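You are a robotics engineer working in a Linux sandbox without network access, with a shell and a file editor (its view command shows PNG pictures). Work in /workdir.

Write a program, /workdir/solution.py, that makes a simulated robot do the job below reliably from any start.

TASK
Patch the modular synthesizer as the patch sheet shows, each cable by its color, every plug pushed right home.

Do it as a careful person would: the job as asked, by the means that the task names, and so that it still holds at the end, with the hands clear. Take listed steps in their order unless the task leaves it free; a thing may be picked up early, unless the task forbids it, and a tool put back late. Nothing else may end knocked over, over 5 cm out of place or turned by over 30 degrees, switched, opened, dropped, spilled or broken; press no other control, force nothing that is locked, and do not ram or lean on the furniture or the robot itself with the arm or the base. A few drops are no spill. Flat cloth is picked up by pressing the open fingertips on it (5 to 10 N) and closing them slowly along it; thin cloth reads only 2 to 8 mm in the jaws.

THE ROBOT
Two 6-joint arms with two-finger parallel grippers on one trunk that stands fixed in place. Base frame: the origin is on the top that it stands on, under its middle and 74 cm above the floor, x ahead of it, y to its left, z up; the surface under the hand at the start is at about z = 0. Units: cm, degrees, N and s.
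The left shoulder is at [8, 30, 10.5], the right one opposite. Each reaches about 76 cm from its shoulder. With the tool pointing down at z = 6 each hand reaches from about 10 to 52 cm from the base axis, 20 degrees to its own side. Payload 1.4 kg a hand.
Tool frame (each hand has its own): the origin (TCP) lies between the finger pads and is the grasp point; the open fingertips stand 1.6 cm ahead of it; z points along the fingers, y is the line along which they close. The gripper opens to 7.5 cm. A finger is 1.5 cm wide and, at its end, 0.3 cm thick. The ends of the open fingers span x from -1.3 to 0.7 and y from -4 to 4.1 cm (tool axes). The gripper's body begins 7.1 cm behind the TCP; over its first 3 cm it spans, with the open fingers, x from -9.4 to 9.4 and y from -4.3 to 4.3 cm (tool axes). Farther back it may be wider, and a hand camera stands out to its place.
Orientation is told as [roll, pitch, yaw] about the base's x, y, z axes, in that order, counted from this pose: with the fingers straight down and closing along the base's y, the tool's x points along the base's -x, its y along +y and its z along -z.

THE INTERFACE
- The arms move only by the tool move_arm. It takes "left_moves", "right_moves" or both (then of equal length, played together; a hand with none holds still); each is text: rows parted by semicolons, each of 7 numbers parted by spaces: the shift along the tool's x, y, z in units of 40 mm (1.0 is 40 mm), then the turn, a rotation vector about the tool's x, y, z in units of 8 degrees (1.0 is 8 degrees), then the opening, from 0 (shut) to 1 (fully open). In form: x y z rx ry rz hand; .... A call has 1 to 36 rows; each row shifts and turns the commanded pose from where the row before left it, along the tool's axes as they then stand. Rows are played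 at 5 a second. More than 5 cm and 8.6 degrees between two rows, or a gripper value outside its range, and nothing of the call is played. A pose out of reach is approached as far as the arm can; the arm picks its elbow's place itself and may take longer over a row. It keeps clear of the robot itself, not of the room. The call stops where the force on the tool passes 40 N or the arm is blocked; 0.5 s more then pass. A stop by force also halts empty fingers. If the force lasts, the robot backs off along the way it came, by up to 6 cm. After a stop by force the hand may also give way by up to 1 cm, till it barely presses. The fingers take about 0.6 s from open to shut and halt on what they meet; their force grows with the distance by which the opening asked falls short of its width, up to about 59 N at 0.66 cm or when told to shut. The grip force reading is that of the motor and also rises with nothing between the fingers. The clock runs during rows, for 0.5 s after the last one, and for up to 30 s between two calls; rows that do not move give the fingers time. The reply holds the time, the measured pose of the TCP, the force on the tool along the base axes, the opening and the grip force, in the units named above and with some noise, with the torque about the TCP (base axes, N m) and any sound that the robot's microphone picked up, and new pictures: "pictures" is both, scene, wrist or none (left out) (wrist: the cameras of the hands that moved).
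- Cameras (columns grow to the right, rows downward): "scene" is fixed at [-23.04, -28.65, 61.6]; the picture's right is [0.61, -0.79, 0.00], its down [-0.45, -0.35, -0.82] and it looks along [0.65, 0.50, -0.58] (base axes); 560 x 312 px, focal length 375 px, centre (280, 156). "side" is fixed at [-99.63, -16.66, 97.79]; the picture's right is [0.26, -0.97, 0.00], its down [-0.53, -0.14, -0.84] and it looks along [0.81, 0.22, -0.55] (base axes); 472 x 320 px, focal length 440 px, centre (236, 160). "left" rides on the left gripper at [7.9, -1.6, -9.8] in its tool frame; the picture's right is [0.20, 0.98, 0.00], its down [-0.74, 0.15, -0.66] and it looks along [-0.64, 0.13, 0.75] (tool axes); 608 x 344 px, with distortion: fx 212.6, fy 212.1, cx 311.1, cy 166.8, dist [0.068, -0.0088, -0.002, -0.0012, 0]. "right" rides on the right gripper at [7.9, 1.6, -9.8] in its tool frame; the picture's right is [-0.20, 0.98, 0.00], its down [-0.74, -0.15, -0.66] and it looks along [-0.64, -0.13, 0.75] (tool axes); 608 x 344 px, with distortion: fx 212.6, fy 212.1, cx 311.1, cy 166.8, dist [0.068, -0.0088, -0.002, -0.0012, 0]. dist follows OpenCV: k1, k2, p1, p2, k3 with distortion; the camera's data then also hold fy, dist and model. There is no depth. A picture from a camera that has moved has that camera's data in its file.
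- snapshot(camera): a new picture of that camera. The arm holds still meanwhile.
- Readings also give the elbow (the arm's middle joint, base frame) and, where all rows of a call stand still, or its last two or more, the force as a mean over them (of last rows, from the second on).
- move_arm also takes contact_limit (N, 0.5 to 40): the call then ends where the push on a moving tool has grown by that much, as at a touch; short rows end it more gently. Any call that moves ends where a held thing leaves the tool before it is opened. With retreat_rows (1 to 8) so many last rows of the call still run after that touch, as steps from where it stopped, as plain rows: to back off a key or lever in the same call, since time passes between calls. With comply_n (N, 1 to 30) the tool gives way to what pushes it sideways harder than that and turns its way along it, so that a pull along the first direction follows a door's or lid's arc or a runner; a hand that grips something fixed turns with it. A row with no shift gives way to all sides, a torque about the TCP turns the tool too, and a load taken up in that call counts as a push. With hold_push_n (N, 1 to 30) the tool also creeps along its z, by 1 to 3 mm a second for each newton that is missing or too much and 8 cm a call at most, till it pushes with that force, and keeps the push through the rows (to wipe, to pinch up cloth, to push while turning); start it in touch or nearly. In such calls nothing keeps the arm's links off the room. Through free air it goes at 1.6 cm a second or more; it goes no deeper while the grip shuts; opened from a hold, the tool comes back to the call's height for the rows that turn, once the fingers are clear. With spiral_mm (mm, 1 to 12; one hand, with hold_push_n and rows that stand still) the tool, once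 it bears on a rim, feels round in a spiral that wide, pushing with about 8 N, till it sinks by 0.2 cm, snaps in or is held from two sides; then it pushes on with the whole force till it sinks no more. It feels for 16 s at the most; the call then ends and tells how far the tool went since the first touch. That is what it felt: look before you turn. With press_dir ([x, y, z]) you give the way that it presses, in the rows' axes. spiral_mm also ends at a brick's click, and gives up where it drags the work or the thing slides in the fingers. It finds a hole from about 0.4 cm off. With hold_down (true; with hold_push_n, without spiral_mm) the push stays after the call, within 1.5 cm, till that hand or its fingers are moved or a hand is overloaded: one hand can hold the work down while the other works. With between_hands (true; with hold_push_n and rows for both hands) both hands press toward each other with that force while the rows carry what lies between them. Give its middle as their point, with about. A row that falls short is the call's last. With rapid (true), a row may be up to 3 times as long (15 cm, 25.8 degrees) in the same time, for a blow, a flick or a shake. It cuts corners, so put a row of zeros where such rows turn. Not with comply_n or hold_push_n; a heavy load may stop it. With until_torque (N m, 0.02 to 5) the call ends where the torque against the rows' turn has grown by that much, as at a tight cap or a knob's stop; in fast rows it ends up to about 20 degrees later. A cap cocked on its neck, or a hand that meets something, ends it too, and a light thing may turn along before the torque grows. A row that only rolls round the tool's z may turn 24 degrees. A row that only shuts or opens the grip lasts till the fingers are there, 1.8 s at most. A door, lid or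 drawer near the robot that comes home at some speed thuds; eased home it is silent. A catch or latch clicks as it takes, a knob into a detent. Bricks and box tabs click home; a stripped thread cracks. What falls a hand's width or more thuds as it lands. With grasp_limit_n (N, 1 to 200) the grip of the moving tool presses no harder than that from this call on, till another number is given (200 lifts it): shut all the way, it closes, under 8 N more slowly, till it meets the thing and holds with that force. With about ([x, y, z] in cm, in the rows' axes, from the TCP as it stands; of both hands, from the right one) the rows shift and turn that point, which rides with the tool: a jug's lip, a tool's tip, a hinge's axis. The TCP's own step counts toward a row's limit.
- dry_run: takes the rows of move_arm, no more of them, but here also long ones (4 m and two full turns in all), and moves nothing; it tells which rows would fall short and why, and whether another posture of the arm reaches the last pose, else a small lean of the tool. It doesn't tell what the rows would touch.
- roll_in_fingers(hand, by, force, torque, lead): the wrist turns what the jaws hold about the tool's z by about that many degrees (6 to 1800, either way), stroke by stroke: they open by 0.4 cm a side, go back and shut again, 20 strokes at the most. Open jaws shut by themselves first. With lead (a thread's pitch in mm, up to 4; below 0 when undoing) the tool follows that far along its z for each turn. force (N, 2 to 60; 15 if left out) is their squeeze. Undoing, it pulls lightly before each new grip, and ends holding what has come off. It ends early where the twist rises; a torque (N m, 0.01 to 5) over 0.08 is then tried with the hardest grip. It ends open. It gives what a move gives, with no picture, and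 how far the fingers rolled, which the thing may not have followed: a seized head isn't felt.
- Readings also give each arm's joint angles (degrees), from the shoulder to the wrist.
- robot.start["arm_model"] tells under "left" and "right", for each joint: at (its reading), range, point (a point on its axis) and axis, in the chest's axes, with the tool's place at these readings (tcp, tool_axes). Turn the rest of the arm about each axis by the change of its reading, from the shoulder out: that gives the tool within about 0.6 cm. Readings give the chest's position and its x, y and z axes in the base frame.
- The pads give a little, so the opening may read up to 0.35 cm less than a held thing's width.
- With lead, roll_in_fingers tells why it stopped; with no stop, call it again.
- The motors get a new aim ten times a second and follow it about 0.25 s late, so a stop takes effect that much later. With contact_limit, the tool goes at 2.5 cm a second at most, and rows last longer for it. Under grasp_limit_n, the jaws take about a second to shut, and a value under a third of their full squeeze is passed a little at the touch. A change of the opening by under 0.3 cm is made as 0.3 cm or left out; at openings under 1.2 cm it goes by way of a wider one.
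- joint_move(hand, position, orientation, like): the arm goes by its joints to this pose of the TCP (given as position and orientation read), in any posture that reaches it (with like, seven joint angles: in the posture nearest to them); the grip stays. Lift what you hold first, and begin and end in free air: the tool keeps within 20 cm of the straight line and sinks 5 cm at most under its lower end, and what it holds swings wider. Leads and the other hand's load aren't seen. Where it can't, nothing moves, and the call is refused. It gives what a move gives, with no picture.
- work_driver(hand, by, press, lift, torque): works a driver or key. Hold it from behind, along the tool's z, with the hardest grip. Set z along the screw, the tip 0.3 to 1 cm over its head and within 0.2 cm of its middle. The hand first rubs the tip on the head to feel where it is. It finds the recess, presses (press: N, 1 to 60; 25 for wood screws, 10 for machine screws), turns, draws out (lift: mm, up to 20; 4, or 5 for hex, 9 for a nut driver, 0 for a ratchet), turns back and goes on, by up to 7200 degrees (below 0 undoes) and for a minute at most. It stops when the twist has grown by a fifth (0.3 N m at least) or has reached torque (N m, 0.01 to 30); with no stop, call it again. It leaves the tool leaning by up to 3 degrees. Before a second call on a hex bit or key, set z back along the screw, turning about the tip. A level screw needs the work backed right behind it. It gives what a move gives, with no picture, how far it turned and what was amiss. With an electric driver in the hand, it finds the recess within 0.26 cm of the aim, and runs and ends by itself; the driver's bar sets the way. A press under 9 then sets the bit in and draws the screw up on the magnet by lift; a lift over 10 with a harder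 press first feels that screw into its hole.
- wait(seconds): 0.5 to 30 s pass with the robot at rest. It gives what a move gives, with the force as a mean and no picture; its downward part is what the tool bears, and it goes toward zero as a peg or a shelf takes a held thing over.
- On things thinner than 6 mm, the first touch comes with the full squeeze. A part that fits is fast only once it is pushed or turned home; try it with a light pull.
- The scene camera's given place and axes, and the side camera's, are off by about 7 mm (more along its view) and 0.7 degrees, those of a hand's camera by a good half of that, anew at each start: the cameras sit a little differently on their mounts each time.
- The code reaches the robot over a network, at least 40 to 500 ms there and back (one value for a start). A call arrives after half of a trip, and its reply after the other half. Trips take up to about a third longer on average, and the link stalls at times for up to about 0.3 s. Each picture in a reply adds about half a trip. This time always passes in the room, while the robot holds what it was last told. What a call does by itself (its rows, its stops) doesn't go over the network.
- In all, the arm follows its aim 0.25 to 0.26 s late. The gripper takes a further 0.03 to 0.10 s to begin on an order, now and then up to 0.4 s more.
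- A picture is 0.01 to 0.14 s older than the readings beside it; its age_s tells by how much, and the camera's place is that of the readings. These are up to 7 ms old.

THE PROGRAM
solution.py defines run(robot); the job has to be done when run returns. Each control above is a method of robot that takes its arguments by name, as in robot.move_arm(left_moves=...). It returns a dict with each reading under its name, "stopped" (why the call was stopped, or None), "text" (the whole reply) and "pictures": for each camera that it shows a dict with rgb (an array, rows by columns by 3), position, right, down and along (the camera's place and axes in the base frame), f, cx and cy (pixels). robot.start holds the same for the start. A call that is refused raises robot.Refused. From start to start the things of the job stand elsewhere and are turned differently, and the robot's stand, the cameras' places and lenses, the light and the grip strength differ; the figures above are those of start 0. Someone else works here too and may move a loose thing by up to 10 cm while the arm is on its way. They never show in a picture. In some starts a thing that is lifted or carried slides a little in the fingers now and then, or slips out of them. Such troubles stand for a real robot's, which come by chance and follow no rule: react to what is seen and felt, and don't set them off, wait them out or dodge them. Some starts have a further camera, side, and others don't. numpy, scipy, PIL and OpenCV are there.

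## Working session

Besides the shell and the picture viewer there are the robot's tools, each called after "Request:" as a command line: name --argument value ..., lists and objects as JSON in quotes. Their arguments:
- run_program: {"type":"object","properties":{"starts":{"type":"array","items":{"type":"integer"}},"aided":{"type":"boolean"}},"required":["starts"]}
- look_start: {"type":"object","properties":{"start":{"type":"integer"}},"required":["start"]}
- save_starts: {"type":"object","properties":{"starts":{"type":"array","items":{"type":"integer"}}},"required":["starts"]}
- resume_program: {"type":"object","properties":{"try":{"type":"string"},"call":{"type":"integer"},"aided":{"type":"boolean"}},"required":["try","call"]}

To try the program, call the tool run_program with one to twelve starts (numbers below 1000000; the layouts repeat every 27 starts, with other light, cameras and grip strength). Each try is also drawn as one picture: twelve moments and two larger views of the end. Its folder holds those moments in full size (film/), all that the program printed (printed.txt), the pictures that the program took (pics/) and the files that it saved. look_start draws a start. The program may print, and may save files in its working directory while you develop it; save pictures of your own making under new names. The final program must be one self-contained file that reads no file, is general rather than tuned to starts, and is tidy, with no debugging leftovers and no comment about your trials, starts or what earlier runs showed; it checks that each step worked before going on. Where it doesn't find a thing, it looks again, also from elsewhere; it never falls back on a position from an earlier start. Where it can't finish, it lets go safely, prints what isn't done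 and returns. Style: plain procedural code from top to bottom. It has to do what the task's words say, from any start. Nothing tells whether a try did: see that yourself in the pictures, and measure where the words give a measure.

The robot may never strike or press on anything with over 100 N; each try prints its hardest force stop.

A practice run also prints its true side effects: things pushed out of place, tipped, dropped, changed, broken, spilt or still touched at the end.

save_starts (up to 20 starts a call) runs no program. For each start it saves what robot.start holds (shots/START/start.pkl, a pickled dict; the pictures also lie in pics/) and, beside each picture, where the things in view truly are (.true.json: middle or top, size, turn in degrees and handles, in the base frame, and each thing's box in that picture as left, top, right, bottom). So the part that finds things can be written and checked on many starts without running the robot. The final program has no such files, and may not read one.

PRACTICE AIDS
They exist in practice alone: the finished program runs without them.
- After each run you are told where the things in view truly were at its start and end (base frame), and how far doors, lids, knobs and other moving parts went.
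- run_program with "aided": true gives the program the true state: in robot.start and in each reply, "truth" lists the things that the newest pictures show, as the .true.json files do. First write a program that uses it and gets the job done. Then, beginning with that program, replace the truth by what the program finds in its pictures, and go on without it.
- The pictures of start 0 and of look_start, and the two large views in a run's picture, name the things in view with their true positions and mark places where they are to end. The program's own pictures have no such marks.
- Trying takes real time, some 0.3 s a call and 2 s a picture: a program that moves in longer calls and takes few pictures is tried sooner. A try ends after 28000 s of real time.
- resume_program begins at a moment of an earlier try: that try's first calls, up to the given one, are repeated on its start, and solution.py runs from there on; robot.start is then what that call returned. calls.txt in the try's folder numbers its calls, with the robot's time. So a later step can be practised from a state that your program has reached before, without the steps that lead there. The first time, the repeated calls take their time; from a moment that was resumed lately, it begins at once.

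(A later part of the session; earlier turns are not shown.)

```bash
cd /workdir && cat src/e_room.py src/f_calib.py src/g_move.py
```

```text
# ---------------------------------------------------------------- keeping clear of things

# A finger's sections in tool axes: z, the x of its rear edge, its thickness.
FINGER = ((1.55, -0.65, 0.25), (0.7, -1.5, 0.4), (-0.3, -2.3, 0.55), (-1.4, -3.1, 0.75), (-3.2, -4.3, 1.55), (-5.3, -5.5, 2.4))
FINGER_FRONT = 0.35
FULL_GAP = 7.5
# Balls around the arm's links: the link, a place in its axes counted from its end, a radius with some to spare.
ARM_BALLS = np.array([(1, 0, 0, -13, 5), (1, 0, 0, 0, 5.5), (2, 0, 0, -24, 5), (2, 0, 0, -16, 4.5), (2, 0, 0, -8, 4.5),
                      (2, 0, 0, 0, 5), (3, -5.5, 0, 0, 4.2), (3, 0, 0, 0, 4.2)])


def other(arm):
    return RIGHT if arm is LEFT else LEFT


@lru_cache(maxsize=128)
def hand_balls(side, gap):
    """Balls (x, y, z, radius) in tool axes that stand for the fingers, and those for the rest of the hand."""
    fingers = [(x, sign * (gap + thick) / 2, z - min(thick / 2, 0.2), thick / 2) for z, rear, thick in FINGER
               for x in (FINGER_FRONT - thick / 2, rear + thick / 2) for sign in (1, -1)]
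    fingers += [(-9.3, y, -5.5, 0.8) for y in (-3.6, 0, 3.6)]
    body = [(x, y, -8.3, 2.1) for x in (-7.6, -4.2, -0.8) for y in (-2.7, 0, 2.7)] + [(-4.4, 0, -12.3, 3.8)]
    camera = [(x, -1.6 * side * x / 8.5, -10.9, r) for x, r in ((1.5, 1.1), (3.5, 1.1), (5.5, 1.1), (8.5, 2.0))]
    return np.array(fingers), np.array(body + camera)


def robot_balls(arm, q, gap):
    """Centres and radii of the balls of the fingers, the hand and the arm, in this order."""
    places, frames = chain(arm, q)
    own = np.vstack(hand_balls(arm.side, round(gap, 1)))
    links = ARM_BALLS[:, 0].astype(int)
    on_hand = places[..., 5:, :] + own[:, :3] @ np.swapaxes(frames[..., 5, :, :], -1, -2)
    on_arm = places[..., links, :] + np.einsum("...kab,kb->...ka", frames[..., links, :, :], ARM_BALLS[:, 1:4])
    return np.float32(np.concatenate([on_hand, on_arm], -2)), np.float32(np.r_[own[:, 3], ARM_BALLS[:, 4]])


def box_distance(local, low, high):
    excess = [np.maximum(low[k] - local[..., k], local[..., k] - high[k]) for k in range(3)]
    outside = np.sqrt(sum(np.maximum(e, 0) ** 2 for e in excess))
    return outside + np.minimum(np.maximum(np.maximum(excess[0], excess[1]), excess[2]), 0)


def rod_distance(points, start, end):
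    offsets, way = points - np.float32(start), np.float32(end) - np.float32(start)
    along, span = offsets @ way, float(way @ way) + 1e-9
    share = np.clip(along / span, 0, 1)
    return np.sqrt(np.maximum(np.einsum("...a,...a", offsets, offsets) - share * (2 * along - share * span), 0))


def in_axes(plane, points):
    return (points - np.float32(plane[0])) @ np.float32(plane[1])


def synth_distance(points):
    local = in_axes(world.panel, points)
    case = box_distance(local, (-20.3, -6.8, -9), (20.3, 6.8, 0))
    return np.minimum(case, box_distance(local, (-18, 4.1, -9), (18, 5.9, 1.5)))


def floor_under(points):
    """The height of what lies below points: the panel or the table."""
    return PANEL_HEIGHT * (np.abs(in_axes(world.panel, points)[..., :2]) < (20.3, 6.8)).all(-1)


def room_distance(points, wall):
    """Distance to the synthesizer, the sheet and the wall behind it, and the robot's pole."""
    local = in_axes(world.room, points)
    leaning = in_axes(((0, 7.5, -PANEL_HEIGHT), about_axis(0, -31)), local)
    return np.minimum.reduce([synth_distance(points), wall - local[..., 1],
                              box_distance(leaning, (-28, 0, -10), (28, 30, 32)),
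                              rod_distance(points, (0, 0, 0), (0, 0, 7)) - 5.9,
                              rod_distance(points, (0, 0, 7), (-18, 0, 80)) - 5.5])


def arm_rods(arm, q):
    """An arm as obstacles for the other, generously."""
    places, frames = chain(arm, q)
    tool = places[5] + np.array([[-1, 0, -1], [-4.4, 0, -8], [8.5, 0, -10.7]]) @ frames[5].T
    return [(arm.base * [1, 1, 0], arm.base, 7), (places[0], places[1], 7), (places[1], places[2], 8.5),
            (places[2], tool[1], 9), (tool[1], tool[0], 6.5), (tool[1], tool[2], 4)]


def jack_place(jack):
    return on_plane(world.panel, JACK_UV[jack])


def standing_rods(skip=None):
    """The plugs that stand in their jacks, as obstacles."""
    return [(jack_place(jack), jack_place(jack) + UP * 3.4, 0.6) for jack in world.filled if jack != skip]


def cord_rods():
    """The standing plugs with the cords that rise from them, which could catch in the back of the hand."""
    return [(start, end + UP * 6, 2.5) for start, end, _ in standing_rods()]


def clearance(arm, q, gap, rods, floor=None):
    """The least distance of the arm to the room, the other arm and rods, for one posture or many.

    The fingers may touch a floor of a given height.
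    """
    centres, radii = robot_balls(arm, q, gap)
    raised, fingers = centres.copy(), slice(len(hand_balls(1, 1)[0]))
    if floor is not None:
        raised[..., fingers, 2] = np.maximum(raised[..., fingers, 2], floor + radii[fingers] + (1.2 if floor else 3))
    distance = np.minimum(room_distance(raised, arm.wall), raised[..., 2])
    for start, end, radius in rods + other(arm).at_rest:
        distance = np.minimum(distance, rod_distance(centres, start, end) - radius)
    hand = slice(0, -len(ARM_BALLS))
    own_base = rod_distance(centres[..., hand, :], arm.base * [1, 1, 0], arm.base + UP * 3) - 7 - radii[hand]
    wrist_out = ((centres[..., -1, :] - arm.base) * heading(q[..., 0])).sum(-1) - 4
    return np.minimum.reduce([(distance - radii).min(-1), own_base.min(-1), wrist_out])


def among_cords(arm, q):
    """How deep the hand is where cords lie or arch over the panel, or how far it hoists or strains the cable it holds."""
    p = tool_pose(arm, q)[0]
    depth = 10 - p[..., 2] if arm.held is None else np.abs(p[..., 2] - 13) - 3
    if world.filled:
        depth = np.maximum(depth, -box_distance(in_axes(world.panel, p), (-27, -16, -20), (27, 14, 18 if arm.held is None else 8)))
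    for jack in (jack for jack, colour in world.filled.items() if arm.held is not None and colour == arm.colour):
        depth = np.maximum(depth, 5 * (length(p - jack_place(jack)) - 24))
    return np.maximum(depth, 0)


def effort(a, b):
    """The rows that a joint move takes, roughly."""
    return length((b - a) * [0.22, 0.2, 0.17, 0.12, 0.12, 0.12])


def between(a, b, count):
    return a + (b - a) * np.linspace(0, 1, count + 1)[1:, None]


def waypoints(arm, ends):
    """Postures that a way between two ends might lead through."""
    p, R = tool_pose(arm, ends)
    inward = unit((arm.base - p) * [1, 1, 0])
    raised = [joints_of(arm, p + UP * up + inward * back, R) for up, back in ((6, 0), (12, 0), (12, 8), (20, 4), (6, 10))]
    tucked = [ends * [1, 0, 0, 0, 0.5, 0.5] + [0, *bend, 0, 0] for bend in ((-15, 85, 75), (-35, 110, 60), (0, 60, 75), (-20, 60, 20))]
    strewn = world.dice.uniform(ends.min(0) - 35, ends.max(0) + 35, (30, 6))
    return np.clip(np.vstack([*raised, *tucked, strewn]), JOINT_LOW + 4, JOINT_HIGH - 4)


def plan_path(arm, start, goal):
    """Postures that lead from start to goal clear of everything and, where it can be done, of the cords."""
    ends, rods = np.array([start, goal]), standing_rods() + arm_rods(other(arm), other(arm).q)
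    margins = np.minimum(clearance(arm, ends, arm.width, rods) - 0.4, 2.5)
    vias = waypoints(arm, ends)
    nodes = np.vstack([ends, vias[clearance(arm, vias, arm.width, rods) > 2.5]])
    steps = effort(nodes[:, None], nodes)
    sweep = nodes[:, None, None] + (nodes - nodes[:, None])[:, :, None] * np.linspace(0.1, 0.9, 5)[:, None]
    costs = steps * (1 + 0.35 * among_cords(arm, sweep).mean(-1)) + 1.5
    checked = set()
    while True:
        total, after = dijkstra(costs, indices=1, return_predecessors=True)
        if np.isinf(total[0]):
            return None
        route = [0]
        while route[-1] != 1:
            route.append(after[route[-1]])
        unchecked = [edge for edge in zip(route, route[1:]) if edge not in checked]
        if not unchecked:
            return list(nodes[route[1:]])
        a, b = unchecked[0]
        checked.add((a, b))
        path = between(nodes[a], nodes[b], int(steps[a, b] * 2.5) + 2)
        wanted = np.minimum(margins[:, None] + 0.3 * effort(ends[:, None], path), 2.5).min(0)
        if (clearance(arm, path, arm.width, rods) < wanted).any():
            costs[a, b] = costs[b, a] = 0


# ---------------------------------------------------------------- calibration
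# A Kalman filter holds the panel's x, y and yaw and, for each arm, how the truth differs from the readings: for each
# joint an offset, its give under load, its backlash and a passing error; then the camera's mount and the arm's base.

PASSING = np.array([0.1, 0.1, 0.12, 0.25, 0.25, 0.25])
ARM_GUESS = np.r_[[0] * 6, 0, 0.02, 0.04, 0.16, 0.3, 0.1, 0.13, 0, 0, 0.2, 0.13, 0.13, [0] * 17]
ARM_DOUBT = np.r_[1, 1, 1, 3, 2, 2.5, 0.01, 0.03, 0.04, 0.1, 0.3, 0.2, [0.08] * 6, PASSING, [0.25] * 3, [0.3] * 3,
                  1.2, 1.2, 0.3, 0.6, 0.6]
JOINT_PART, PASSING_PART, MOUNT_PART, BASE_PART = slice(0, 24), slice(18, 24), slice(24, 30), slice(30, 35)


def set_state(state):
    world.state = state
    world.panel = level_plane(*state[:3])
    for arm in ARMS:
        mount, base = state[arm.states[MOUNT_PART]], state[arm.states[BASE_PART]]
        arm.base, arm.axes = arm.drawn.base + base[:3], turn([*base[3:], 0])
        arm.mount = arm.drawn.mount[0] + mount[:3], turn(mount[3:]) @ arm.drawn.mount[1]


def joint_terms(arm, q, way):
    load = gravity_torques(arm, q)
    return np.hstack([np.eye(6), np.diag(load), np.diag(np.clip(load / 0.15 - way, -1, 1)), np.eye(6)])


def true_joints(arm):
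    return arm.q + joint_terms(arm, arm.q, arm.way) @ world.state[arm.states[JOINT_PART]]


def as_read(arm, q):
    """The readings at which the arm, coming from where it is, has a true posture."""
    way = np.clip(arm.way + (q - true_joints(arm)) / 0.08, -1, 1)
    return q - joint_terms(arm, q + arm.q - true_joints(arm), way) @ world.state[arm.states[JOINT_PART]]


def true_pose(arm):
    return tool_pose(arm, true_joints(arm))


def hand_camera(arm):
    p, R = true_pose(arm)
    return {"p": p + R @ arm.mount[0], "R": R @ arm.mount[1]}


def forget_passing(arm, travelled):
    kept, fresh = np.ones(len(world.state)), np.zeros(len(world.state))
    kept[arm.states[PASSING_PART]] = np.exp(-travelled / 8 - travelled.sum() / 60 - 0.01)
    fresh[arm.states[PASSING_PART]] = PASSING ** 2
    world.doubt = world.doubt * np.outer(kept, kept) + np.diag(fresh * (1 - kept ** 2))
    world.state = world.state * kept


def learn_from(arm, view):
    """Updates the filter with the panel's marks in a hand camera's view."""
    uv, pixels = view["marks"]
    prior = world.state
    probed = np.r_[0:3, arm.states[:6], arm.states[MOUNT_PART], arm.states[BASE_PART]]
    spread = np.eye(len(prior))[probed]
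    spread[3:9, arm.states[JOINT_PART]] = joint_terms(arm, arm.q, arm.way)

    def expected(state):
        set_state(state)
        return project(dict(view, **hand_camera(arm)), on_plane(world.panel, uv)).ravel()

    state = prior
    for _ in range(2):
        now = expected(state)
        slopes = np.column_stack([expected(state + step) - now for step in np.eye(len(prior))[probed] * 0.01]) @ spread / 0.01
        gain = np.linalg.solve(slopes @ world.doubt @ slopes.T + 0.4 ** 2 * np.eye(len(now)), slopes @ world.doubt).T
        state = prior + gain @ (pixels.ravel() - now + slopes @ (state - prior))
    set_state(state)
    world.doubt = world.doubt - gain @ slopes @ world.doubt
    world.doubt = (world.doubt + world.doubt.T) / 2


# ---------------------------------------------------------------- moving

FRICTION = np.array([0.35, 1.3, 1.1, 1.35, 1.1, 1.1])  # degrees by which a joint trails its aim, to begin with
FINE = np.array([0.06, 0.06, 0.08, 0.12, 0.12, 0.3])  # degrees within which a joint counts as there
FULL_SQUEEZE, LIGHT_SQUEEZE = 200, 12  # N; in a light grip a plug can turn between the pads


def take_reply(reply):
    world.reply = reply
    world.snapped |= "snap" in str(reply.get("heard"))
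    for arm in ARMS:
        R = Rotation.from_euler("xyz", reply[f"{arm.name}_orientation"], degrees=True).as_matrix() @ TOOL_DOWN
        q = joints_of(arm.drawn, np.array(reply[f"{arm.name}_position"], float), R)
        if arm.q is not None:
            forget_passing(arm, np.maximum(np.abs(q - arm.q) - 0.1, 0))
        arm.q, arm.width = q, reply[f"{arm.name}_grip_width"]


def rows_between(arm, a, b, speed):
    """Postures from a to b, close enough for one row each."""
    count = 1
    while True:
        path = between(a, b, count)
        p, R = tool_pose(arm, np.vstack([a, path]))
        turned = length(turn_of(np.swapaxes(R[:-1], 1, 2) @ R[1:]))
        excess = max(length(np.diff(p, axis=0)).max() / 4.6, turned.max() / 8.2) / speed
        if excess <= 1:
            return list(path)
        count = max(count + 1, int(count * excess))


def play(arm, aims, speed=1.0, picture=False):
    """Commands the joints through aims; tells whether all of it was played."""
    aims = [arm.aim, *np.clip(aims, JOINT_LOW - [0, 25, 0, 0, 6, 0], JOINT_HIGH + [0, 0, 0, 0, 6, 0])]
    path = [q for a, b in zip(aims, aims[1:]) for q in rows_between(arm, a, b, speed)]
    while path:
        part, path = path[:36], path[36:]
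        p, R = tool_pose(arm, np.array([arm.aim, *part]))
        shifts = np.einsum("nab,na->nb", R[:-1], np.diff(p, axis=0)) / 4
        turns = turn_of(np.swapaxes(R[:-1], 1, 2) @ R[1:]) / 8
        rows = "; ".join(" ".join(f"{x:.5f}" for x in (*s, *t, arm.gap / FULL_GAP)) for s, t in zip(shifts, turns))
        reply = world.robot.move_arm(**{f"{arm.name}_moves": rows}, grasp_limit_n=arm.squeeze,
                                     pictures="wrist" if picture and not path else "none")
        take_reply(reply)
        arm.aim = part[-1]
        if reply["stopped"] or "out of reach" in reply["text"]:
            arm.aim, arm.in_step = arm.q, False
            return False
    return True


def get_in_step(arm):
    """After a stop the robot's commanded pose isn't known exactly; a joint move sets it anew."""
    if arm.in_step:
        return
    q = np.clip(arm.q, JOINT_LOW + 1, JOINT_HIGH - 1)
    p, R = tool_pose(arm.drawn, q)
    orientation = Rotation.from_matrix(R @ TOOL_DOWN).as_euler("xyz", degrees=True)
    try:
        take_reply(world.robot.joint_move(hand=arm.name, position=p.tolist(), orientation=orientation.tolist(),
                                          like=list(world.reply[f"{arm.name}_joint angles"])))
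        arm.aim, arm.in_step = q, True
    except world.robot.Refused:
        pass


def at_ease(arm, q):
    """The aim at which the joints stay at the readings q."""
    return q + arm.lag.mean(0)


def follow(arm, path, speed=1.0, picture=False, learn=True, pushes=None):
    """Leads the joints' readings along path, each aim ahead by what friction and any downward push (N) take."""
    start, at, way, aim = arm.q, arm.q, np.zeros(6), at_ease(arm, arm.q)
    aims = []
    for q, push in zip(path, np.zeros(len(path)) if pushes is None else pushes):
        moving = np.abs(q - at) > FINE
        way = np.where(moving, np.sign(q - at), way)
        lag = np.where(way > 0, arm.lag[1], arm.lag[0])
        load = joint_torques(arm, q, tool_pose(arm, q)[0], -push * UP) / STIFFNESS
        if np.abs(q - at).max() > 4 and not push:
            aims.append(np.where(moving, at + lag, aim))
        aim = np.where(moving, q + lag, aim)
        aims.append(aim + load)
        arm.way = np.clip(arm.way + np.where(moving, q - at, 0) / 0.15, -1, 1)
        at = np.where(moving, q, at)
    if not play(arm, [*aims, aims[-1], aims[-1], at_ease(arm, path[-1]) + load], speed, picture):
        raise RuntimeError("the arm was stopped")
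    if learn and pushes is None:
        stuck = np.abs(arm.q - start) < np.minimum(FINE, np.abs(at - start) / 2)
        change = 0.7 * np.clip(at - arm.q + 0.1 * way * stuck, -0.5, 0.5)
        arm.lag = np.clip(arm.lag + change * [way < 0, way > 0], [-2.5 * FRICTION, -FRICTION], [FRICTION, 2.5 * FRICTION])


def bear(arm, p, R, pushes):
    """Leads the tool through true poses, pushing down all the while."""
    q = joints_of(arm, p, R)
    if joint_room(q).min() < -1:
        raise RuntimeError("a pose is out of reach")
    follow(arm, [as_read(arm, posture) for posture in q], pushes=np.broadcast_to(pushes, len(q)))


def line_to(arm, p, R):
    """Readings along the straight way of the tool from where it is to a true pose."""
    here, axes = true_pose(arm)
    swing = turn_of(R @ axes.T)
    shares = between(0, 1, int(max(length(p - here) / 1.2, length(swing) / 4)) + 1)
    path = joints_of(arm, here + (p - here) * shares, np.array([turn(swing * s) for s in shares]) @ axes)
    if joint_room(path[-1]) < -1:
        raise RuntimeError("a pose is out of reach")
    return [as_read(arm, q) for q in path]


def reach(arm, p, R):
    """Brings the tool to a true pose, even against the pull of a cord."""
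    path = line_to(arm, p, R)
    follow(arm, path, speed=0.35)
    for _ in range(3):
        if length(true_pose(arm)[0] - p) > 0.25:
            behind = np.clip(path[-1] - arm.q, -2 * FRICTION, 2 * FRICTION) * [1, 0.5, 0.5, 1, 1, 1]
            loosen = np.sign(behind) * (np.abs(behind) > FINE) * np.ptp(arm.lag, axis=0) / 2
            play(arm, [arm.aim + behind + loosen] * 3 + [arm.aim + behind])


def joint_ways(arm, point):
    """How a point of the hand moves for each degree of each joint."""
    points, axes, _, _ = joint_lines(arm, true_joints(arm))
    return np.radians(np.cross(axes, point - points))


def nudge(arm, point, shift):
    """Shifts a point of the hand a little, by the three joints that do it most finely."""
    joints = [1, 3, 4]
    ways = joint_ways(arm, point)[joints]
    change = np.zeros(6)
    change[joints] = np.linalg.solve(ways @ ways.T + 1e-4 * np.eye(3), ways @ shift)
    follow(arm, [as_read(arm, true_joints(arm) + change)])


def press(arm, point, steps):
    """Bears on something with a point of the hand, by aiming the soft joints beyond where they can get.

    Each step lowers the point by the shoulder, strokes it sideways by the base joint (cm) and pushes down (N).
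    """
    sideways, downward = joint_ways(arm, point)[:2]
    aims = []
    for sink, stroke, push in steps:
        turns = np.array([stroke / length(sideways), sink / -downward[2], 0, 0, 0, 0])
        torques = joint_torques(arm, true_joints(arm), point, np.sign(stroke) * unit(sideways) - push * UP)
        aims.append(at_ease(arm, arm.q) + turns + np.sign(turns) * np.ptp(arm.lag, axis=0) / 2 + torques / STIFFNESS)
    return play(arm, aims)


def relax(arm, picture=False):
    play(arm, [at_ease(arm, arm.q)] * 2, picture=picture)


def way_out(R):
    """The direction, upwards for the most part, in which open fingers leave a plug."""
    return unit(UP - R[..., 1] * R[..., 2, 1, None] - 0.4 * R[..., 2])


def withdraw(arm, distance):
    """Lifts the hand, if need be drawing it in as well; not if something has caught in the jaws, which it would drag along."""
    get_in_step(arm)
    if arm.width < arm.gap - 0.6:
        grip(arm, arm.gap)
    if arm.width < arm.gap - 0.6:
        raise InterruptedError(f"something has caught in the {arm.name} hand")
    p, R = true_pose(arm)
    ends = p + distance * unit(way_out(R) + np.array([0, 0.5, 1, -0.5])[:, None] * unit((arm.base - p) * [1, 1, 0]))
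    best = np.argmax(np.minimum(joint_room(joints_of(arm, ends, R)), 1))
    follow(arm, line_to(arm, ends[best], R), speed=0.45, learn=False)


def grip(arm, gap, picture=False, squeeze=FULL_SQUEEZE):
    arm.gap, arm.squeeze = gap, squeeze
    play(arm, [arm.aim], picture=picture)


def travel(arm, goals, picture=False):
    """Goes through free air to the first of the true postures that there is a way to, and returns its index."""
    get_in_step(arm)
    for index, goal in enumerate(goals):
        path = plan_path(arm, true_joints(arm), goal)
        if path:
            follow(arm, [as_read(arm, q) for q in path], picture=picture)
            return index
    raise RuntimeError("found no free way")


def park(arm):
    """Raises an arm out of the other's way, pointing as far aside as the wall allows."""
    yaws = np.arange(75, -61, -15) * arm.side
    q = np.array([(yaw, -12, 50, 10, 0, 0) for yaw in yaws], float)
    centres, radii = robot_balls(arm, q, FULL_GAP)
    q = q[np.argsort(np.maximum(3 - (room_distance(centres, 21) - radii).min(1), 0), kind="stable")]
    arm.at_rest, arm.parked = arm_rods(arm, q[travel(arm, q)]), True


def take_turn(arm):
    """Only one arm works at a time."""
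    if not other(arm).parked:
        park(other(arm))
    arm.parked = False
```

```bash
cd /workdir && cat src/h_look.py src/i_plug.py src/j_plan.py
```

```text
# ---------------------------------------------------------------- looking

def finger_shapes(width, sign):
    """Convex pieces of a finger, by their corners in tool axes."""
    return [np.array([(x, sign * (width / 2 + y), z) for z, rear, thick in pair for x in (FINGER_FRONT, rear) for y in (0, thick)])
            for pair in zip(FINGER, FINGER[1:] + ((-6.9, -5.5, 2.4),))]


def uncovered(view, shapes):
    """Where in a view none of some convex shapes is."""
    free = np.ones(view["grey"].shape, np.uint8)
    for shape in shapes:
        cv2.fillConvexPoly(free, cv2.convexHull(np.round(project(view, shape)).astype(np.int32)), 0)
    return cv2.erode(free, np.ones((3, 3), np.uint8))


def snapshot(name):
    return view_of(name, world.robot.snapshot(camera=name)["pictures"][name])


def hand_view(arm):
    """What the hand's camera shows now, from where the filter believes it to be."""
    picture = world.reply["pictures"].get(arm.name)
    view = dict(view_of(arm.name, picture) if picture else snapshot(arm.name), **hand_camera(arm))
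    palm = np.column_stack(grid((-4, 1.2), np.linspace(-4.7, 4.7, 7), (-6.0, -8.5)))
    hand = [palm, *finger_shapes(arm.width, 1), *finger_shapes(arm.width, -1)]
    return dict(view, free=uncovered(dict(view, p=arm.mount[0], R=arm.mount[1]), hand))


def see(arm):
    """The hand camera's view; where it shows the panel, the calibration is brought up to date with it."""
    view = hand_view(arm)
    fitted = register(view, world.panel, (0.5, 1.0) if arm.calibrated else (3, 5))
    if fitted is None:
        return view
    learn_from(arm, fitted)
    arm.calibrated = True
    return dict(fitted, **hand_camera(arm))


def find_panel(view):
    """How well the panel matches where it matches best, all over the table, and its x, y and yaw there."""
    matches = [(*best_shift(view, level_plane(45, -8, yaw), 35, 0.5), yaw) for yaw in range(-165, -14, 3)]
    score, shift, yaw = max(matches, key=lambda match: match[0])
    return score, np.r_[on_plane(level_plane(45, -8, yaw), shift)[:2], yaw]


def panel_near(view, place):
    """The panel's x, y and yaw, near a guess at them, as a fixed camera has it; or None."""
    fitted = register(view, level_plane(*place), (1.5, 2.5))
    if fitted is None:
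        return None
    uv, pixels = fitted["marks"]
    return least_squares(lambda guess: (project(view, on_plane(level_plane(*guess), uv)) - pixels).ravel(), place).x


def track_panel():
    """Follows the synthesizer with a fixed camera, in case it has been moved."""
    view = snapshot(world.overseer)
    place = panel_near(view, world.overseen)
    if place is None:
        score, guess = find_panel(view)
        if score > 1.3 * best_shift(view, level_plane(*world.overseen), 2, 0.5)[0]:
            place = panel_near(view, guess)
    if place is not None and length((place - world.overseen) * [1, 1, 0.3]) > 0.6:
        set_state(world.state + np.pad(place - world.overseen, (0, len(world.state) - 3)))
        world.doubt[:3, :3] += np.diag([0.3, 0.3, 0.8]) ** 2
        world.overseen = place


def sighting(arm, spot, distance, azimuth, elevation, spin):
    """Postures, and the camera's places, from which it has a spot in the free part of its picture."""
    sight = pointing(azimuth, 90 - elevation, spin)
    R = sight @ about_axis(1, 17)
    place = spot - sight[..., 2] * np.asarray(distance)[..., None]
    return joints_of(arm, place - R @ arm.mount[0], R), place


def free_postures(arm, q, rods):
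    """The indices of those postures that are well within the joints' ranges and well clear of everything."""
    fit = np.flatnonzero(joint_room(q) > 8)
    return fit[clearance(arm, q[fit], arm.width, rods) > 3]


def look_at(arms, spot, distances, elevations, earlier=(), facing=()):
    """A view of a spot by the first of some arms that can take one.

    If it can be done, it is from another side than the earlier views, and faces one of some azimuths.
    """
    for arm in arms:
        distance, elevation, swerve, spin = grid(distances, elevations, np.arange(0, 360, 30), np.arange(0, 360, 30))
        q, places = sighting(arm, spot, distance, azimuth_of(spot - arm.base) + swerve, elevation, spin)
        fit = free_postures(arm, q, standing_rods())
        if len(fit):
            break
    q, places = q[fit], places[fit]
    cost = 0.3 * effort(q, arm.q) + among_cords(arm, q) + 30 * behind_synth(spot + UP, places) + 0.4 * length(places - spot)
    cost += world.dice.uniform(0, 1, len(q))
    for view in earlier:
        cost += 0.5 * np.maximum(40 - angle_between(places - spot, view["p"] - spot), 0)
    if len(facing):
        cost += 0.3 * angle_between((spot - places)[:, None] * [1, 1, 0], heading(np.array(facing))).min(1)
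    take_turn(arm)
    travel(arm, q[np.argsort(cost)[:12]], picture=True)
    return see(arm)


def handiest(spot):
    """The arms, first the one at work, unless the other is much nearer to a spot."""
    return sorted(ARMS, key=lambda arm: length(spot - arm.base) + 12 * arm.parked)


def calibrate(arm):
    """Shows the panel to an arm's camera from several sides."""
    views = []
    for u in (0, -6, 6, 0, -6, 6, 0):
        distances, elevations = ((22, 28, 36), (35, 50, 70)) if arm.calibrated else ((32, 38, 44), (50, 65))
        views.append(look_at([arm], on_plane(world.panel, (u, -2)), distances, elevations, views))
        if sum("marks" in view for view in views) == 3:
            return
    raise RuntimeError("the panel is not to be seen")


def pin_panel():
    """Takes the panel's place as given from now on, so that places once measured stay true."""
    shared = world.doubt[:, :3]
    world.doubt = world.doubt - shared @ np.linalg.solve(shared[:3] + 1e-4 * np.eye(3), shared.T)


# ---------------------------------------------------------------- seeing plugs
# A plug is six numbers: the middle of its body, and the direction in which its pin points.

TIP = 2.75  # from the body's middle to the pin's tip
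PIN = 1.4
PLUG_RADIUS = 0.6
HUES = {"red": 4, "yellow": 43, "green": 128, "blue": 218}
COLOURS = (*HUES, "white")
# Half of a plug's outline: along its axis, across, ahead on an end's ellipse; the normal across and ahead; a weight.
HALF_OUTLINE = np.float32([(s, 0.6, 0, 1, 0, 1) for s in np.linspace(-1.15, 1.15, 6)]
                          + [(1.35, 0.42, 0.43, 0, 1, 1.2), (1.35, 0.29, 0.52, 0, 1, 1.2), (-1.35, 0.52, -0.3, 0, -1, 0.6),
                             (-1.7, 0.35, 0, 1, 0, 0.8), (-2.0, 0.3, 0, 1, 0, 0.8), (-2.3, 0.25, 0, 1, 0, 0.7),
                             (-2.9, 0.18, 0, 1, 0, 0.5), (-3.3, 0.18, 0, 1, 0, 0.3)]
                          + [(s, 0.175, 0, 1, 0, 0.4) for s in (1.7, 2.0, 2.3)])
OUTLINE = np.vstack([HALF_OUTLINE, HALF_OUTLINE * np.float32([1, -1, 1, -1, 1, 1])])
ON_PIN = OUTLINE[:, 0] > 1.5


def table_points(view, pixels, height):
    sight = rays(view, pixels)
    return view["p"] + sight * ((view["p"][2] - height) / np.maximum(-sight[..., 2:], 0.02))


def balanced(view):
    """The picture with the colour cast taken out, by the grey of the table."""
    if "balanced" not in view:
        rows, columns = np.mgrid[4:view["grey"].shape[0]:8, 4:view["grey"].shape[1]:8]
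        spots = table_points(view, np.stack([columns, rows], -1), 0)
        table = (length(spots - [30, 0, 0]) < 50) & (spots[..., 0] > 0) & (in_axes(world.room, spots)[..., 1] < 5)
        table &= (view["free"][rows, columns] > 0) & (view["grey"][rows, columns] > 25) & (synth_distance(spots) > 4)
        if table.sum() > 150:
            colours = view["rgb"][rows, columns][table] + 1.0
            world.balance[view["name"]] = np.median(colours / colours.mean(1, keepdims=True), 0)
        view["balanced"] = view["rgb"] / np.float32(world.balance.get(view["name"], 1))
    return view["balanced"]


def tint(view, colour):
    """How much each pixel looks like plastic of a colour, from 0 to 1."""
    if colour not in view:
        hue, saturation, value = cv2.split(cv2.cvtColor(blur(balanced(view), 0.6), cv2.COLOR_RGB2HSV))
        if colour == "white":
            light = value * (1 - saturation)
            size = int(np.clip(2.6 * view["lens"][0] / max(view["p"][2] - 5, 10), 9, 55))
            around = cv2.morphologyEx(blur(value, 1.5), cv2.MORPH_OPEN, np.ones((size, size), np.uint8))
            view[colour] = np.clip(np.log((light + 15) / (around + 15)) / 0.5 - 0.2, 0, 1) * np.clip(2.2 - 5 * saturation, 0, 1)
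        else:
            off = np.abs((hue - HUES[colour] + 180) % 360 - 180) / (1.8 if colour in ("green", "blue") else 1)
            view[colour] = np.clip((saturation * value / (value + 12) - 0.2) / 0.25, 0, 1) * np.clip((24 - off) / 10, 0, 1)
    return view[colour]


def behind_synth(eye, points):
    """Whether the synthesizer's case hides points from an eye."""
    start, way = in_axes(world.panel, eye), (points - eye) @ world.panel[1] + 1e-9
    low, high = (np.array([-20.3, -6.8, -9]) - start) / way, (np.array([20.3, 6.8, -0.1]) - start) / way
    return np.maximum(np.minimum(low, high).max(-1), 0) < np.minimum(np.maximum(low, high).min(-1), 1)


def outline_pixels(view, plugs, reach):
    """For each plug, the pixels that lie by reach (cm) inside and outside the points of its outline."""
    middles, ways = np.float32(plugs[:, :3]), np.float32(plugs[:, 3:])
    sight = unit(middles - view["p"])
    across = unit(np.cross(ways, sight))
    ahead = np.cross(sight, across)
    frames = np.stack([ways, across, ahead * np.abs((ways * sight).sum(-1, keepdims=True))], 1)
    points = middles[:, None] + OUTLINE[:, :3] @ frames
    normals = OUTLINE[:, 3:5] @ np.stack([across, ahead], 1)
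    inward = np.where(OUTLINE[:, 4] == 0, np.minimum(reach, np.abs(OUTLINE[:, 1])), reach)
    return project(view, points - normals * inward[:, None]), project(view, points + normals * reach)


def likeness(view, colour, plugs, sharp=False):
    """How well each plug fits the view, up to about 1: by areas of colour, or by sharp edges."""
    pixel = float(length(plugs[:, :3].mean(0) - view["p"])) / view["lens"][0]
    inside, outside = outline_pixels(view, plugs, 0.9 * pixel if sharp else max(0.2, pixel))
    seen = sample(view["free"], inside) * sample(view["free"], outside)
    own = sample(tint(view, colour), inside)
    if sharp:
        step = length(sample(balanced(view), inside) - sample(balanced(view), outside))
        evidence = 2 * step / (step + 50) * np.where(ON_PIN, 0.8, 0.3 + 0.7 * own)
    else:
        evidence = (1.3 * own - 0.3 - sample(tint(view, colour), outside)) * ~ON_PIN
        opposite = np.roll(np.where(seen, evidence, 1), len(HALF_OUTLINE), 1)
        evidence = 0.4 * evidence + 0.6 * np.minimum(evidence, opposite)
    return (seen * evidence) @ OUTLINE[:, 5] / OUTLINE[~ON_PIN, 5].sum() * ~behind_synth(view["p"], plugs[:, :3])


def implausibility(plugs):
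    """A penalty for plugs that reach into the table or the synthesizer, and small ones for those that don't rest on them."""
    ends = plugs[:, None, :3] + plugs[:, None, 3:] * np.array([TIP, 1.35, -1.35])[:, None]
    sunk = np.maximum([0, 0.45, 0.45] - np.minimum(ends[..., 2], synth_distance(ends)), 0).max(1)
    heights = ends[..., 2] - floor_under(ends) - PLUG_RADIUS
    return 0.3 * sunk + 0.04 * np.tanh(np.abs(heights[:, 1:]).sum(1) / 0.8) + 0.08 * np.tanh(np.maximum(heights[:, 0], 0) / 0.8)


def lies_flat(plug):
    return plug[2] - floor_under(plug[:3]) < PLUG_RADIUS + 0.7 and abs(plug[5]) < 0.25


def settled(plug):
    """A plug that lies nearly flat, with its middle at the height that this implies."""
    if not lies_flat(plug):
        return plug
    rise = plug[5] if abs(plug[5]) > 0.05 else 0
    return normal_plugs(np.r_[plug[:2], floor_under(plug[:3]) + PLUG_RADIUS + 1.35 * abs(rise), plug[3:5], rise])


def climb(score, start, spread, rounds=7, count=120):
    """Seeks the best of some numbers near a start by drawing ever closer around the best so far."""
    best, top, covariance = start, -np.inf, np.diag(np.square(spread))
    for _ in range(rounds):
        trials = np.vstack([best, world.dice.multivariate_normal(best, covariance, count, method="cholesky")])
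        scores = score(trials)
        elite = trials[np.argsort(-scores)[:count // 8]]
        covariance = 0.25 * covariance + 0.75 * (elite - best).T @ (elite - best) / len(elite)
        best, top = elite[0], scores.max()
    return best, top


def normal_plugs(numbers):
    return np.concatenate([numbers[..., :3], unit(numbers[..., 3:])], -1)


def fit_plug(views, colour, plug):
    """The plug near a given one that fits the views best, and how well."""
    def score(trials):
        plugs = normal_plugs(trials)
        return np.mean([likeness(view, colour, plugs) for view in views], 0) - implausibility(plugs)

    best, top = climb(score, plug, np.repeat((0.3, 0.15), 3))
    return normal_plugs(best), top


def adjusted(view, colour, plug, changes):
    """The plug that fits a view best when changed by about as much as each of some changes, and how well it fits."""
    def score(shares):
        plugs = normal_plugs(plug + shares @ changes)
        return (likeness(view, colour, plugs) + likeness(view, colour, plugs, True)) / 2 - 0.005 * (shares ** 2).sum(-1)

    best, top = climb(score, np.zeros(len(changes)), np.ones(len(changes)), count=40 * len(changes))
    return normal_plugs(plug + best @ changes), top


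def shifting(v):
    return np.r_[v, 0, 0, 0]


def tilting(v):
    return np.r_[0, 0, 0, v]


def refit_plug(view, colour, plug, normal):
    """The plug, shifted and turned in a plane until it fits a view best, and how well that is."""
    across = unit(np.cross(normal, plug[3:]))
    return adjusted(view, colour, plug, [shifting(0.5 * across), shifting(0.5 * np.cross(normal, across)), tilting(0.1 * across)])


def sharpened(views, colour, plug):
    """The plug with the direction that its edges show in the views."""
    fits = [refit_plug(view, colour, plug, unit(plug[:3] - view["p"]))[0] for view in views]
    normals = np.array([np.cross(unit(fit[:3] - view["p"]), fit[3:]) for fit, view in zip(fits, views)])
    return settled(np.r_[plug[:3], unit(np.linalg.solve(normals.T @ normals + 0.03 * np.eye(3), plug[3:]))])


def blob_pixels(view, colour):
    """The middles of patches of a colour that are about as thick as a plug."""
    thickness = cv2.distanceTransform(np.uint8(tint(view, colour) > 0.45) * view["free"], cv2.DIST_L2, 5)
    smooth = blur(thickness, 2.5)
    pixels = np.argwhere((smooth >= cv2.dilate(smooth, np.ones((7, 7), np.uint8))) & (thickness > 1.3))[:, ::-1]
    if not len(pixels):
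        return pixels
    spots = table_points(view, pixels, PLUG_RADIUS)
    radii = thickness[pixels[:, 1], pixels[:, 0]] * length(spots - view["p"]) / view["lens"][0]
    likely = (radii > 0.3) & (radii < 2.2) & (spots[:, 0] > -10) & (box_distance(in_axes(world.room, spots), (-65, -52, -9), (65, 25, 0)) < 0)
    return pixels[likely]


def sphere_directions(count):
    heights = np.linspace(-1, 1, count + 2)[1:-1]
    return heading(137.5 * np.arange(count)) * np.sqrt(1 - heights ** 2)[:, None] + UP * heights[:, None]


def find_plugs(views, colour, near=None, reach=99, flat=False):
    """The loose plugs of a colour that the last view shows, fitted to all views: (plug, likeness), the best first."""
    view, trials = views[-1], []
    level = heading(np.arange(0, 360, 15))
    for pixel in blob_pixels(view, colour):
        spot = table_points(view, pixel, PLUG_RADIUS)
        plugs = [np.hstack([spot + level * along, level]) for along in (-0.4, 0.4)]
        if not flat:
            ways = sphere_directions(70)
            spots = spot - unit(spot - view["p"]) * np.arange(0.5, length(spot - view["p"]) - 9, 0.7)[:, None]
            spots = spots[(spots[:, 2] < 13) & (synth_distance(spots) > 0.3) & (synth_distance(spots) < 12)]
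            plugs += [np.hstack([np.tile(place, (len(ways), 1)), ways]) for place in spots]
        plugs = np.vstack(plugs)
        plugs = plugs[(room_distance(plugs[:, :3], 21) > 0.2) & (length(plugs[:, :3] - (spot if near is None else near)) < reach)]
        if len(plugs):
            scores = np.mean([likeness(v, colour, plugs) for v in views], 0) - implausibility(plugs)
            best = np.argmax(scores)
            turned = np.argmax(scores - 9 * (plugs[:, 3:] @ plugs[best, 3:] > 0.3))
            trials += [(plugs[i], scores[i]) for i in (best, turned) if scores[i] > 0.05]
    trials.sort(key=lambda trial: -trial[1])
    fits = sorted((fit_plug(views, colour, plug) for plug, _ in trials[:8]), key=lambda fit: -fit[1])
    found = []
    for plug, score in fits:
        seated = any(rod_distance(plug[:3], *rod[:2]) < 1.1 for rod in standing_rods())
        if score > 0.35 and not seated and all(rod_distance(plug[:3], p[:3] - 2 * p[3:], p[:3] + 2 * p[3:]) > 1 for p, _ in found):
            found.append((plug, score))
    return found


# ---------------------------------------------------------------- choosing grasps and insertions
# A grasp's slant is the angle between fingers and plug. The tool leans by as much when the plug stands in a jack.

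PINCH = np.array([-0.35, 0, 0.6])  # where the plug's axis passes between the pads, in tool axes
LEAD = 0.5  # from there on to the middle of the plug's body
FLAT_SLANT = 56  # the least with which a plug can be taken that lies flat on the table
USEFUL_SLANTS = (12, 20, 28, 36, 44, 50, FLAT_SLANT, 61)
STEEP_SLANTS = tuple(range(70, 131, 10))  # a plug so held has to be set down and taken anew
WRONG_SLANTS = tuple(range(-140, 0, 10))  # a plug so held can only be moved
LAG_LIMIT = np.array([8.8, 8.6, 8.8, 11.8, 11.8, 11.8])  # degrees; a joint that trails more counts as blocked
FIRM = 30.0  # N


def held_at(slant):
    way = about_axis(1, slant)[..., 2]
    return np.concatenate([PINCH + LEAD * way, way], -1)


def slant_of(held):
    return math.degrees(math.atan2(held[3], held[5]))


def lead_of(held):
    return (held[:3] - PINCH) @ held[3:]


def pivot_of(held):
    """The point of the tool about which a held plug turns between the pads."""
    return held[:3] - lead_of(held) * held[3:]


def grasp_axes(plug, slant, spin):
    way = plug[3:]
    level = unit(np.cross(UP, way) + 1e-6)
    return np.column_stack([np.cross(level, way), level, way]) @ about_axis(2, spin) @ about_axis(1, -np.asarray(slant))


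def lowest_finger(p, R, gap, part=slice(None)):
    fingers = hand_balls(1, gap)[0][part]
    return (p[..., 2:] + R[..., 2, :] @ fingers[:, :3].T - fingers[:, 3]).min(-1)


def grasp_place(plug, R, gap):
    """Where the tool has a plug between its pads, and how far the floor makes it stay short of that."""
    p = plug[:3] - plug[3:] * LEAD - R @ PINCH
    short = np.maximum(floor_under(plug[:3]) - lowest_finger(p, R, gap), 0)
    return p + UP * short[..., None], short


def plug_rod(plug):
    return plug[:3] + plug[3:] * 1.2, plug[:3] - plug[3:] * 1.6, PLUG_RADIUS


def grasps(arm, plug, rods, gap, skew):
    """The ways in which an arm can take a plug, each with its cost; with a skew, the fingers turn it as they close."""
    slant, spin = grid(USEFUL_SLANTS + STEEP_SLANTS + WRONG_SLANTS, np.arange(0, 360, 7.5))
    gap, R = gap + abs(skew) / 30, about_axis(2, skew) @ grasp_axes(plug, slant, spin)
    p, short = grasp_place(plug, R, gap)
    q, gate = joints_of(arm, p, R), joints_of(arm, p + 5 * way_out(R), R)
    room = np.minimum(joint_room(q), joint_room(gate) + 2)
    rolled = np.degrees(np.arcsin(np.abs(R[:, 2, 1]))) * (plug[2] - floor_under(plug[:3]) < 2.2)
    fit = np.flatnonzero((room > 2.5) & (short < 0.6) & (rolled < 24) & (R[:, 2, 2] < -0.3))
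    clear = np.minimum(clearance(arm, q[fit], gap, rods, floor_under(plug[:3])), clearance(arm, gate[fit], gap, rods) - 0.5)
    cost = 0.2 * np.maximum(10 - room, 0) + 5 * short + 0.05 * rolled + 0.01 * np.abs(q[:, 4]) + 0.1 * abs(skew)
    cost[fit] += 4 * np.maximum(1 - clear, 0) + 6 * np.clip(-clearance(arm, q[fit], gap, cord_rods(), floor_under(plug[:3])), 0, 1.5)
    return [SimpleNamespace(arm=arm, plug=plug, slant=slant[i], R=R[i], gap=gap, cost=cost[i]) for i in fit[clear > 0.1]]


def upright_pose(held, tip, azimuth):
    """Tool poses that stand the held plug upright with its tip at a place."""
    way = held[3:]
    side = unit([0, 1, 0] - way * way[1])
    R = pointing(azimuth, 0) @ np.array([np.cross(side, way), side, way])
    return tip - R @ (held[:3] + TIP * way), R


def strength(arm, q, point):
    """With how many newtons the arm can push down at a point."""
    return (LAG_LIMIT * STIFFNESS / (np.abs(joint_torques(arm, q, point, -UP)) + 1e-6)).min(-1)


def pushing_slant(arm, jack, azimuths):
    """For each azimuth, the slant at which a plug is best pushed home, and the force that is to be had there."""
    slants, rods, forces = np.array([14, 19, 24, 29, 34, 40]), standing_rods(jack), []
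    for slant in slants:
        place = jack_place(jack)
        deep, high = (joints_of(arm, *upright_pose(held_at(slant), place - UP * depth, azimuths)) for depth in (PIN, -2))
        fit = (joint_room(deep) > 5) & (joint_room(high) > 2) & (clearance(arm, deep, 2.6, rods) > 0.2)
        forces.append(np.minimum(strength(arm, deep, place), FIRM + 0.01 * slant) * fit)
    return slants[np.argmax(forces, 0)], np.max(forces, 0)


def insertions(arm, held, jack):
    """The azimuths from which an arm can put the held plug into a jack, and their costs, the best first."""
    place, rods = jack_place(jack), standing_rods(jack)
    facing = azimuth_of(world.panel[1][:, 1])
    azimuth = facing + np.arange(-80, 81, 8)
    p, R = upright_pose(held, place - UP * PIN / 2, azimuth)
    q, gate = joints_of(arm, p, R), joints_of(arm, p + UP * 5, R)
    room = np.minimum(joint_room(q), joint_room(gate) + 2)
    clear = np.minimum(clearance(arm, q, 2.6, rods), clearance(arm, gate, 1.2, rods) - 0.5)
    force = pushing_slant(arm, jack, azimuth)[1]
    sight = place + (p + UP + R @ arm.mount[0] - place)[:, None] * np.linspace(0.1, 0.9, 17)[:, None]
    hidden = sum(rod_distance(sight, a, b + UP * 2).min(1) < 1.1 for a, b, _ in rods)
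    cost = (4 * np.maximum(1 - clear, 0) + 0.2 * np.maximum(10 - room, 0) + 0.5 * np.maximum(FIRM - force, 0) + 1.5 * hidden
            + 0.025 * np.abs(q[:, 4]) + 0.02 * np.abs(azimuth - facing))
    order = [i for i in np.argsort(cost) if room[i] > 3 and clear[i] > 0.2 and force[i] > 17]
    return azimuth[order], cost[order]


def insertion_costs(arm, jack):
    """What it costs an arm to insert a plug that it holds at each slant that will do."""
    costs = {slant: insertions(arm, held_at(slant), jack)[1] for slant in USEFUL_SLANTS}
    costs = {slant: cost[0] + 0.05 * abs(slant - 30) + 0.2 * max(slant - FLAT_SLANT, 0) for slant, cost in costs.items() if len(cost)}
    return costs | {slant: costs[FLAT_SLANT] + 3 + 0.02 * abs(slant - 85) for slant in STEEP_SLANTS if FLAT_SLANT in costs}
```

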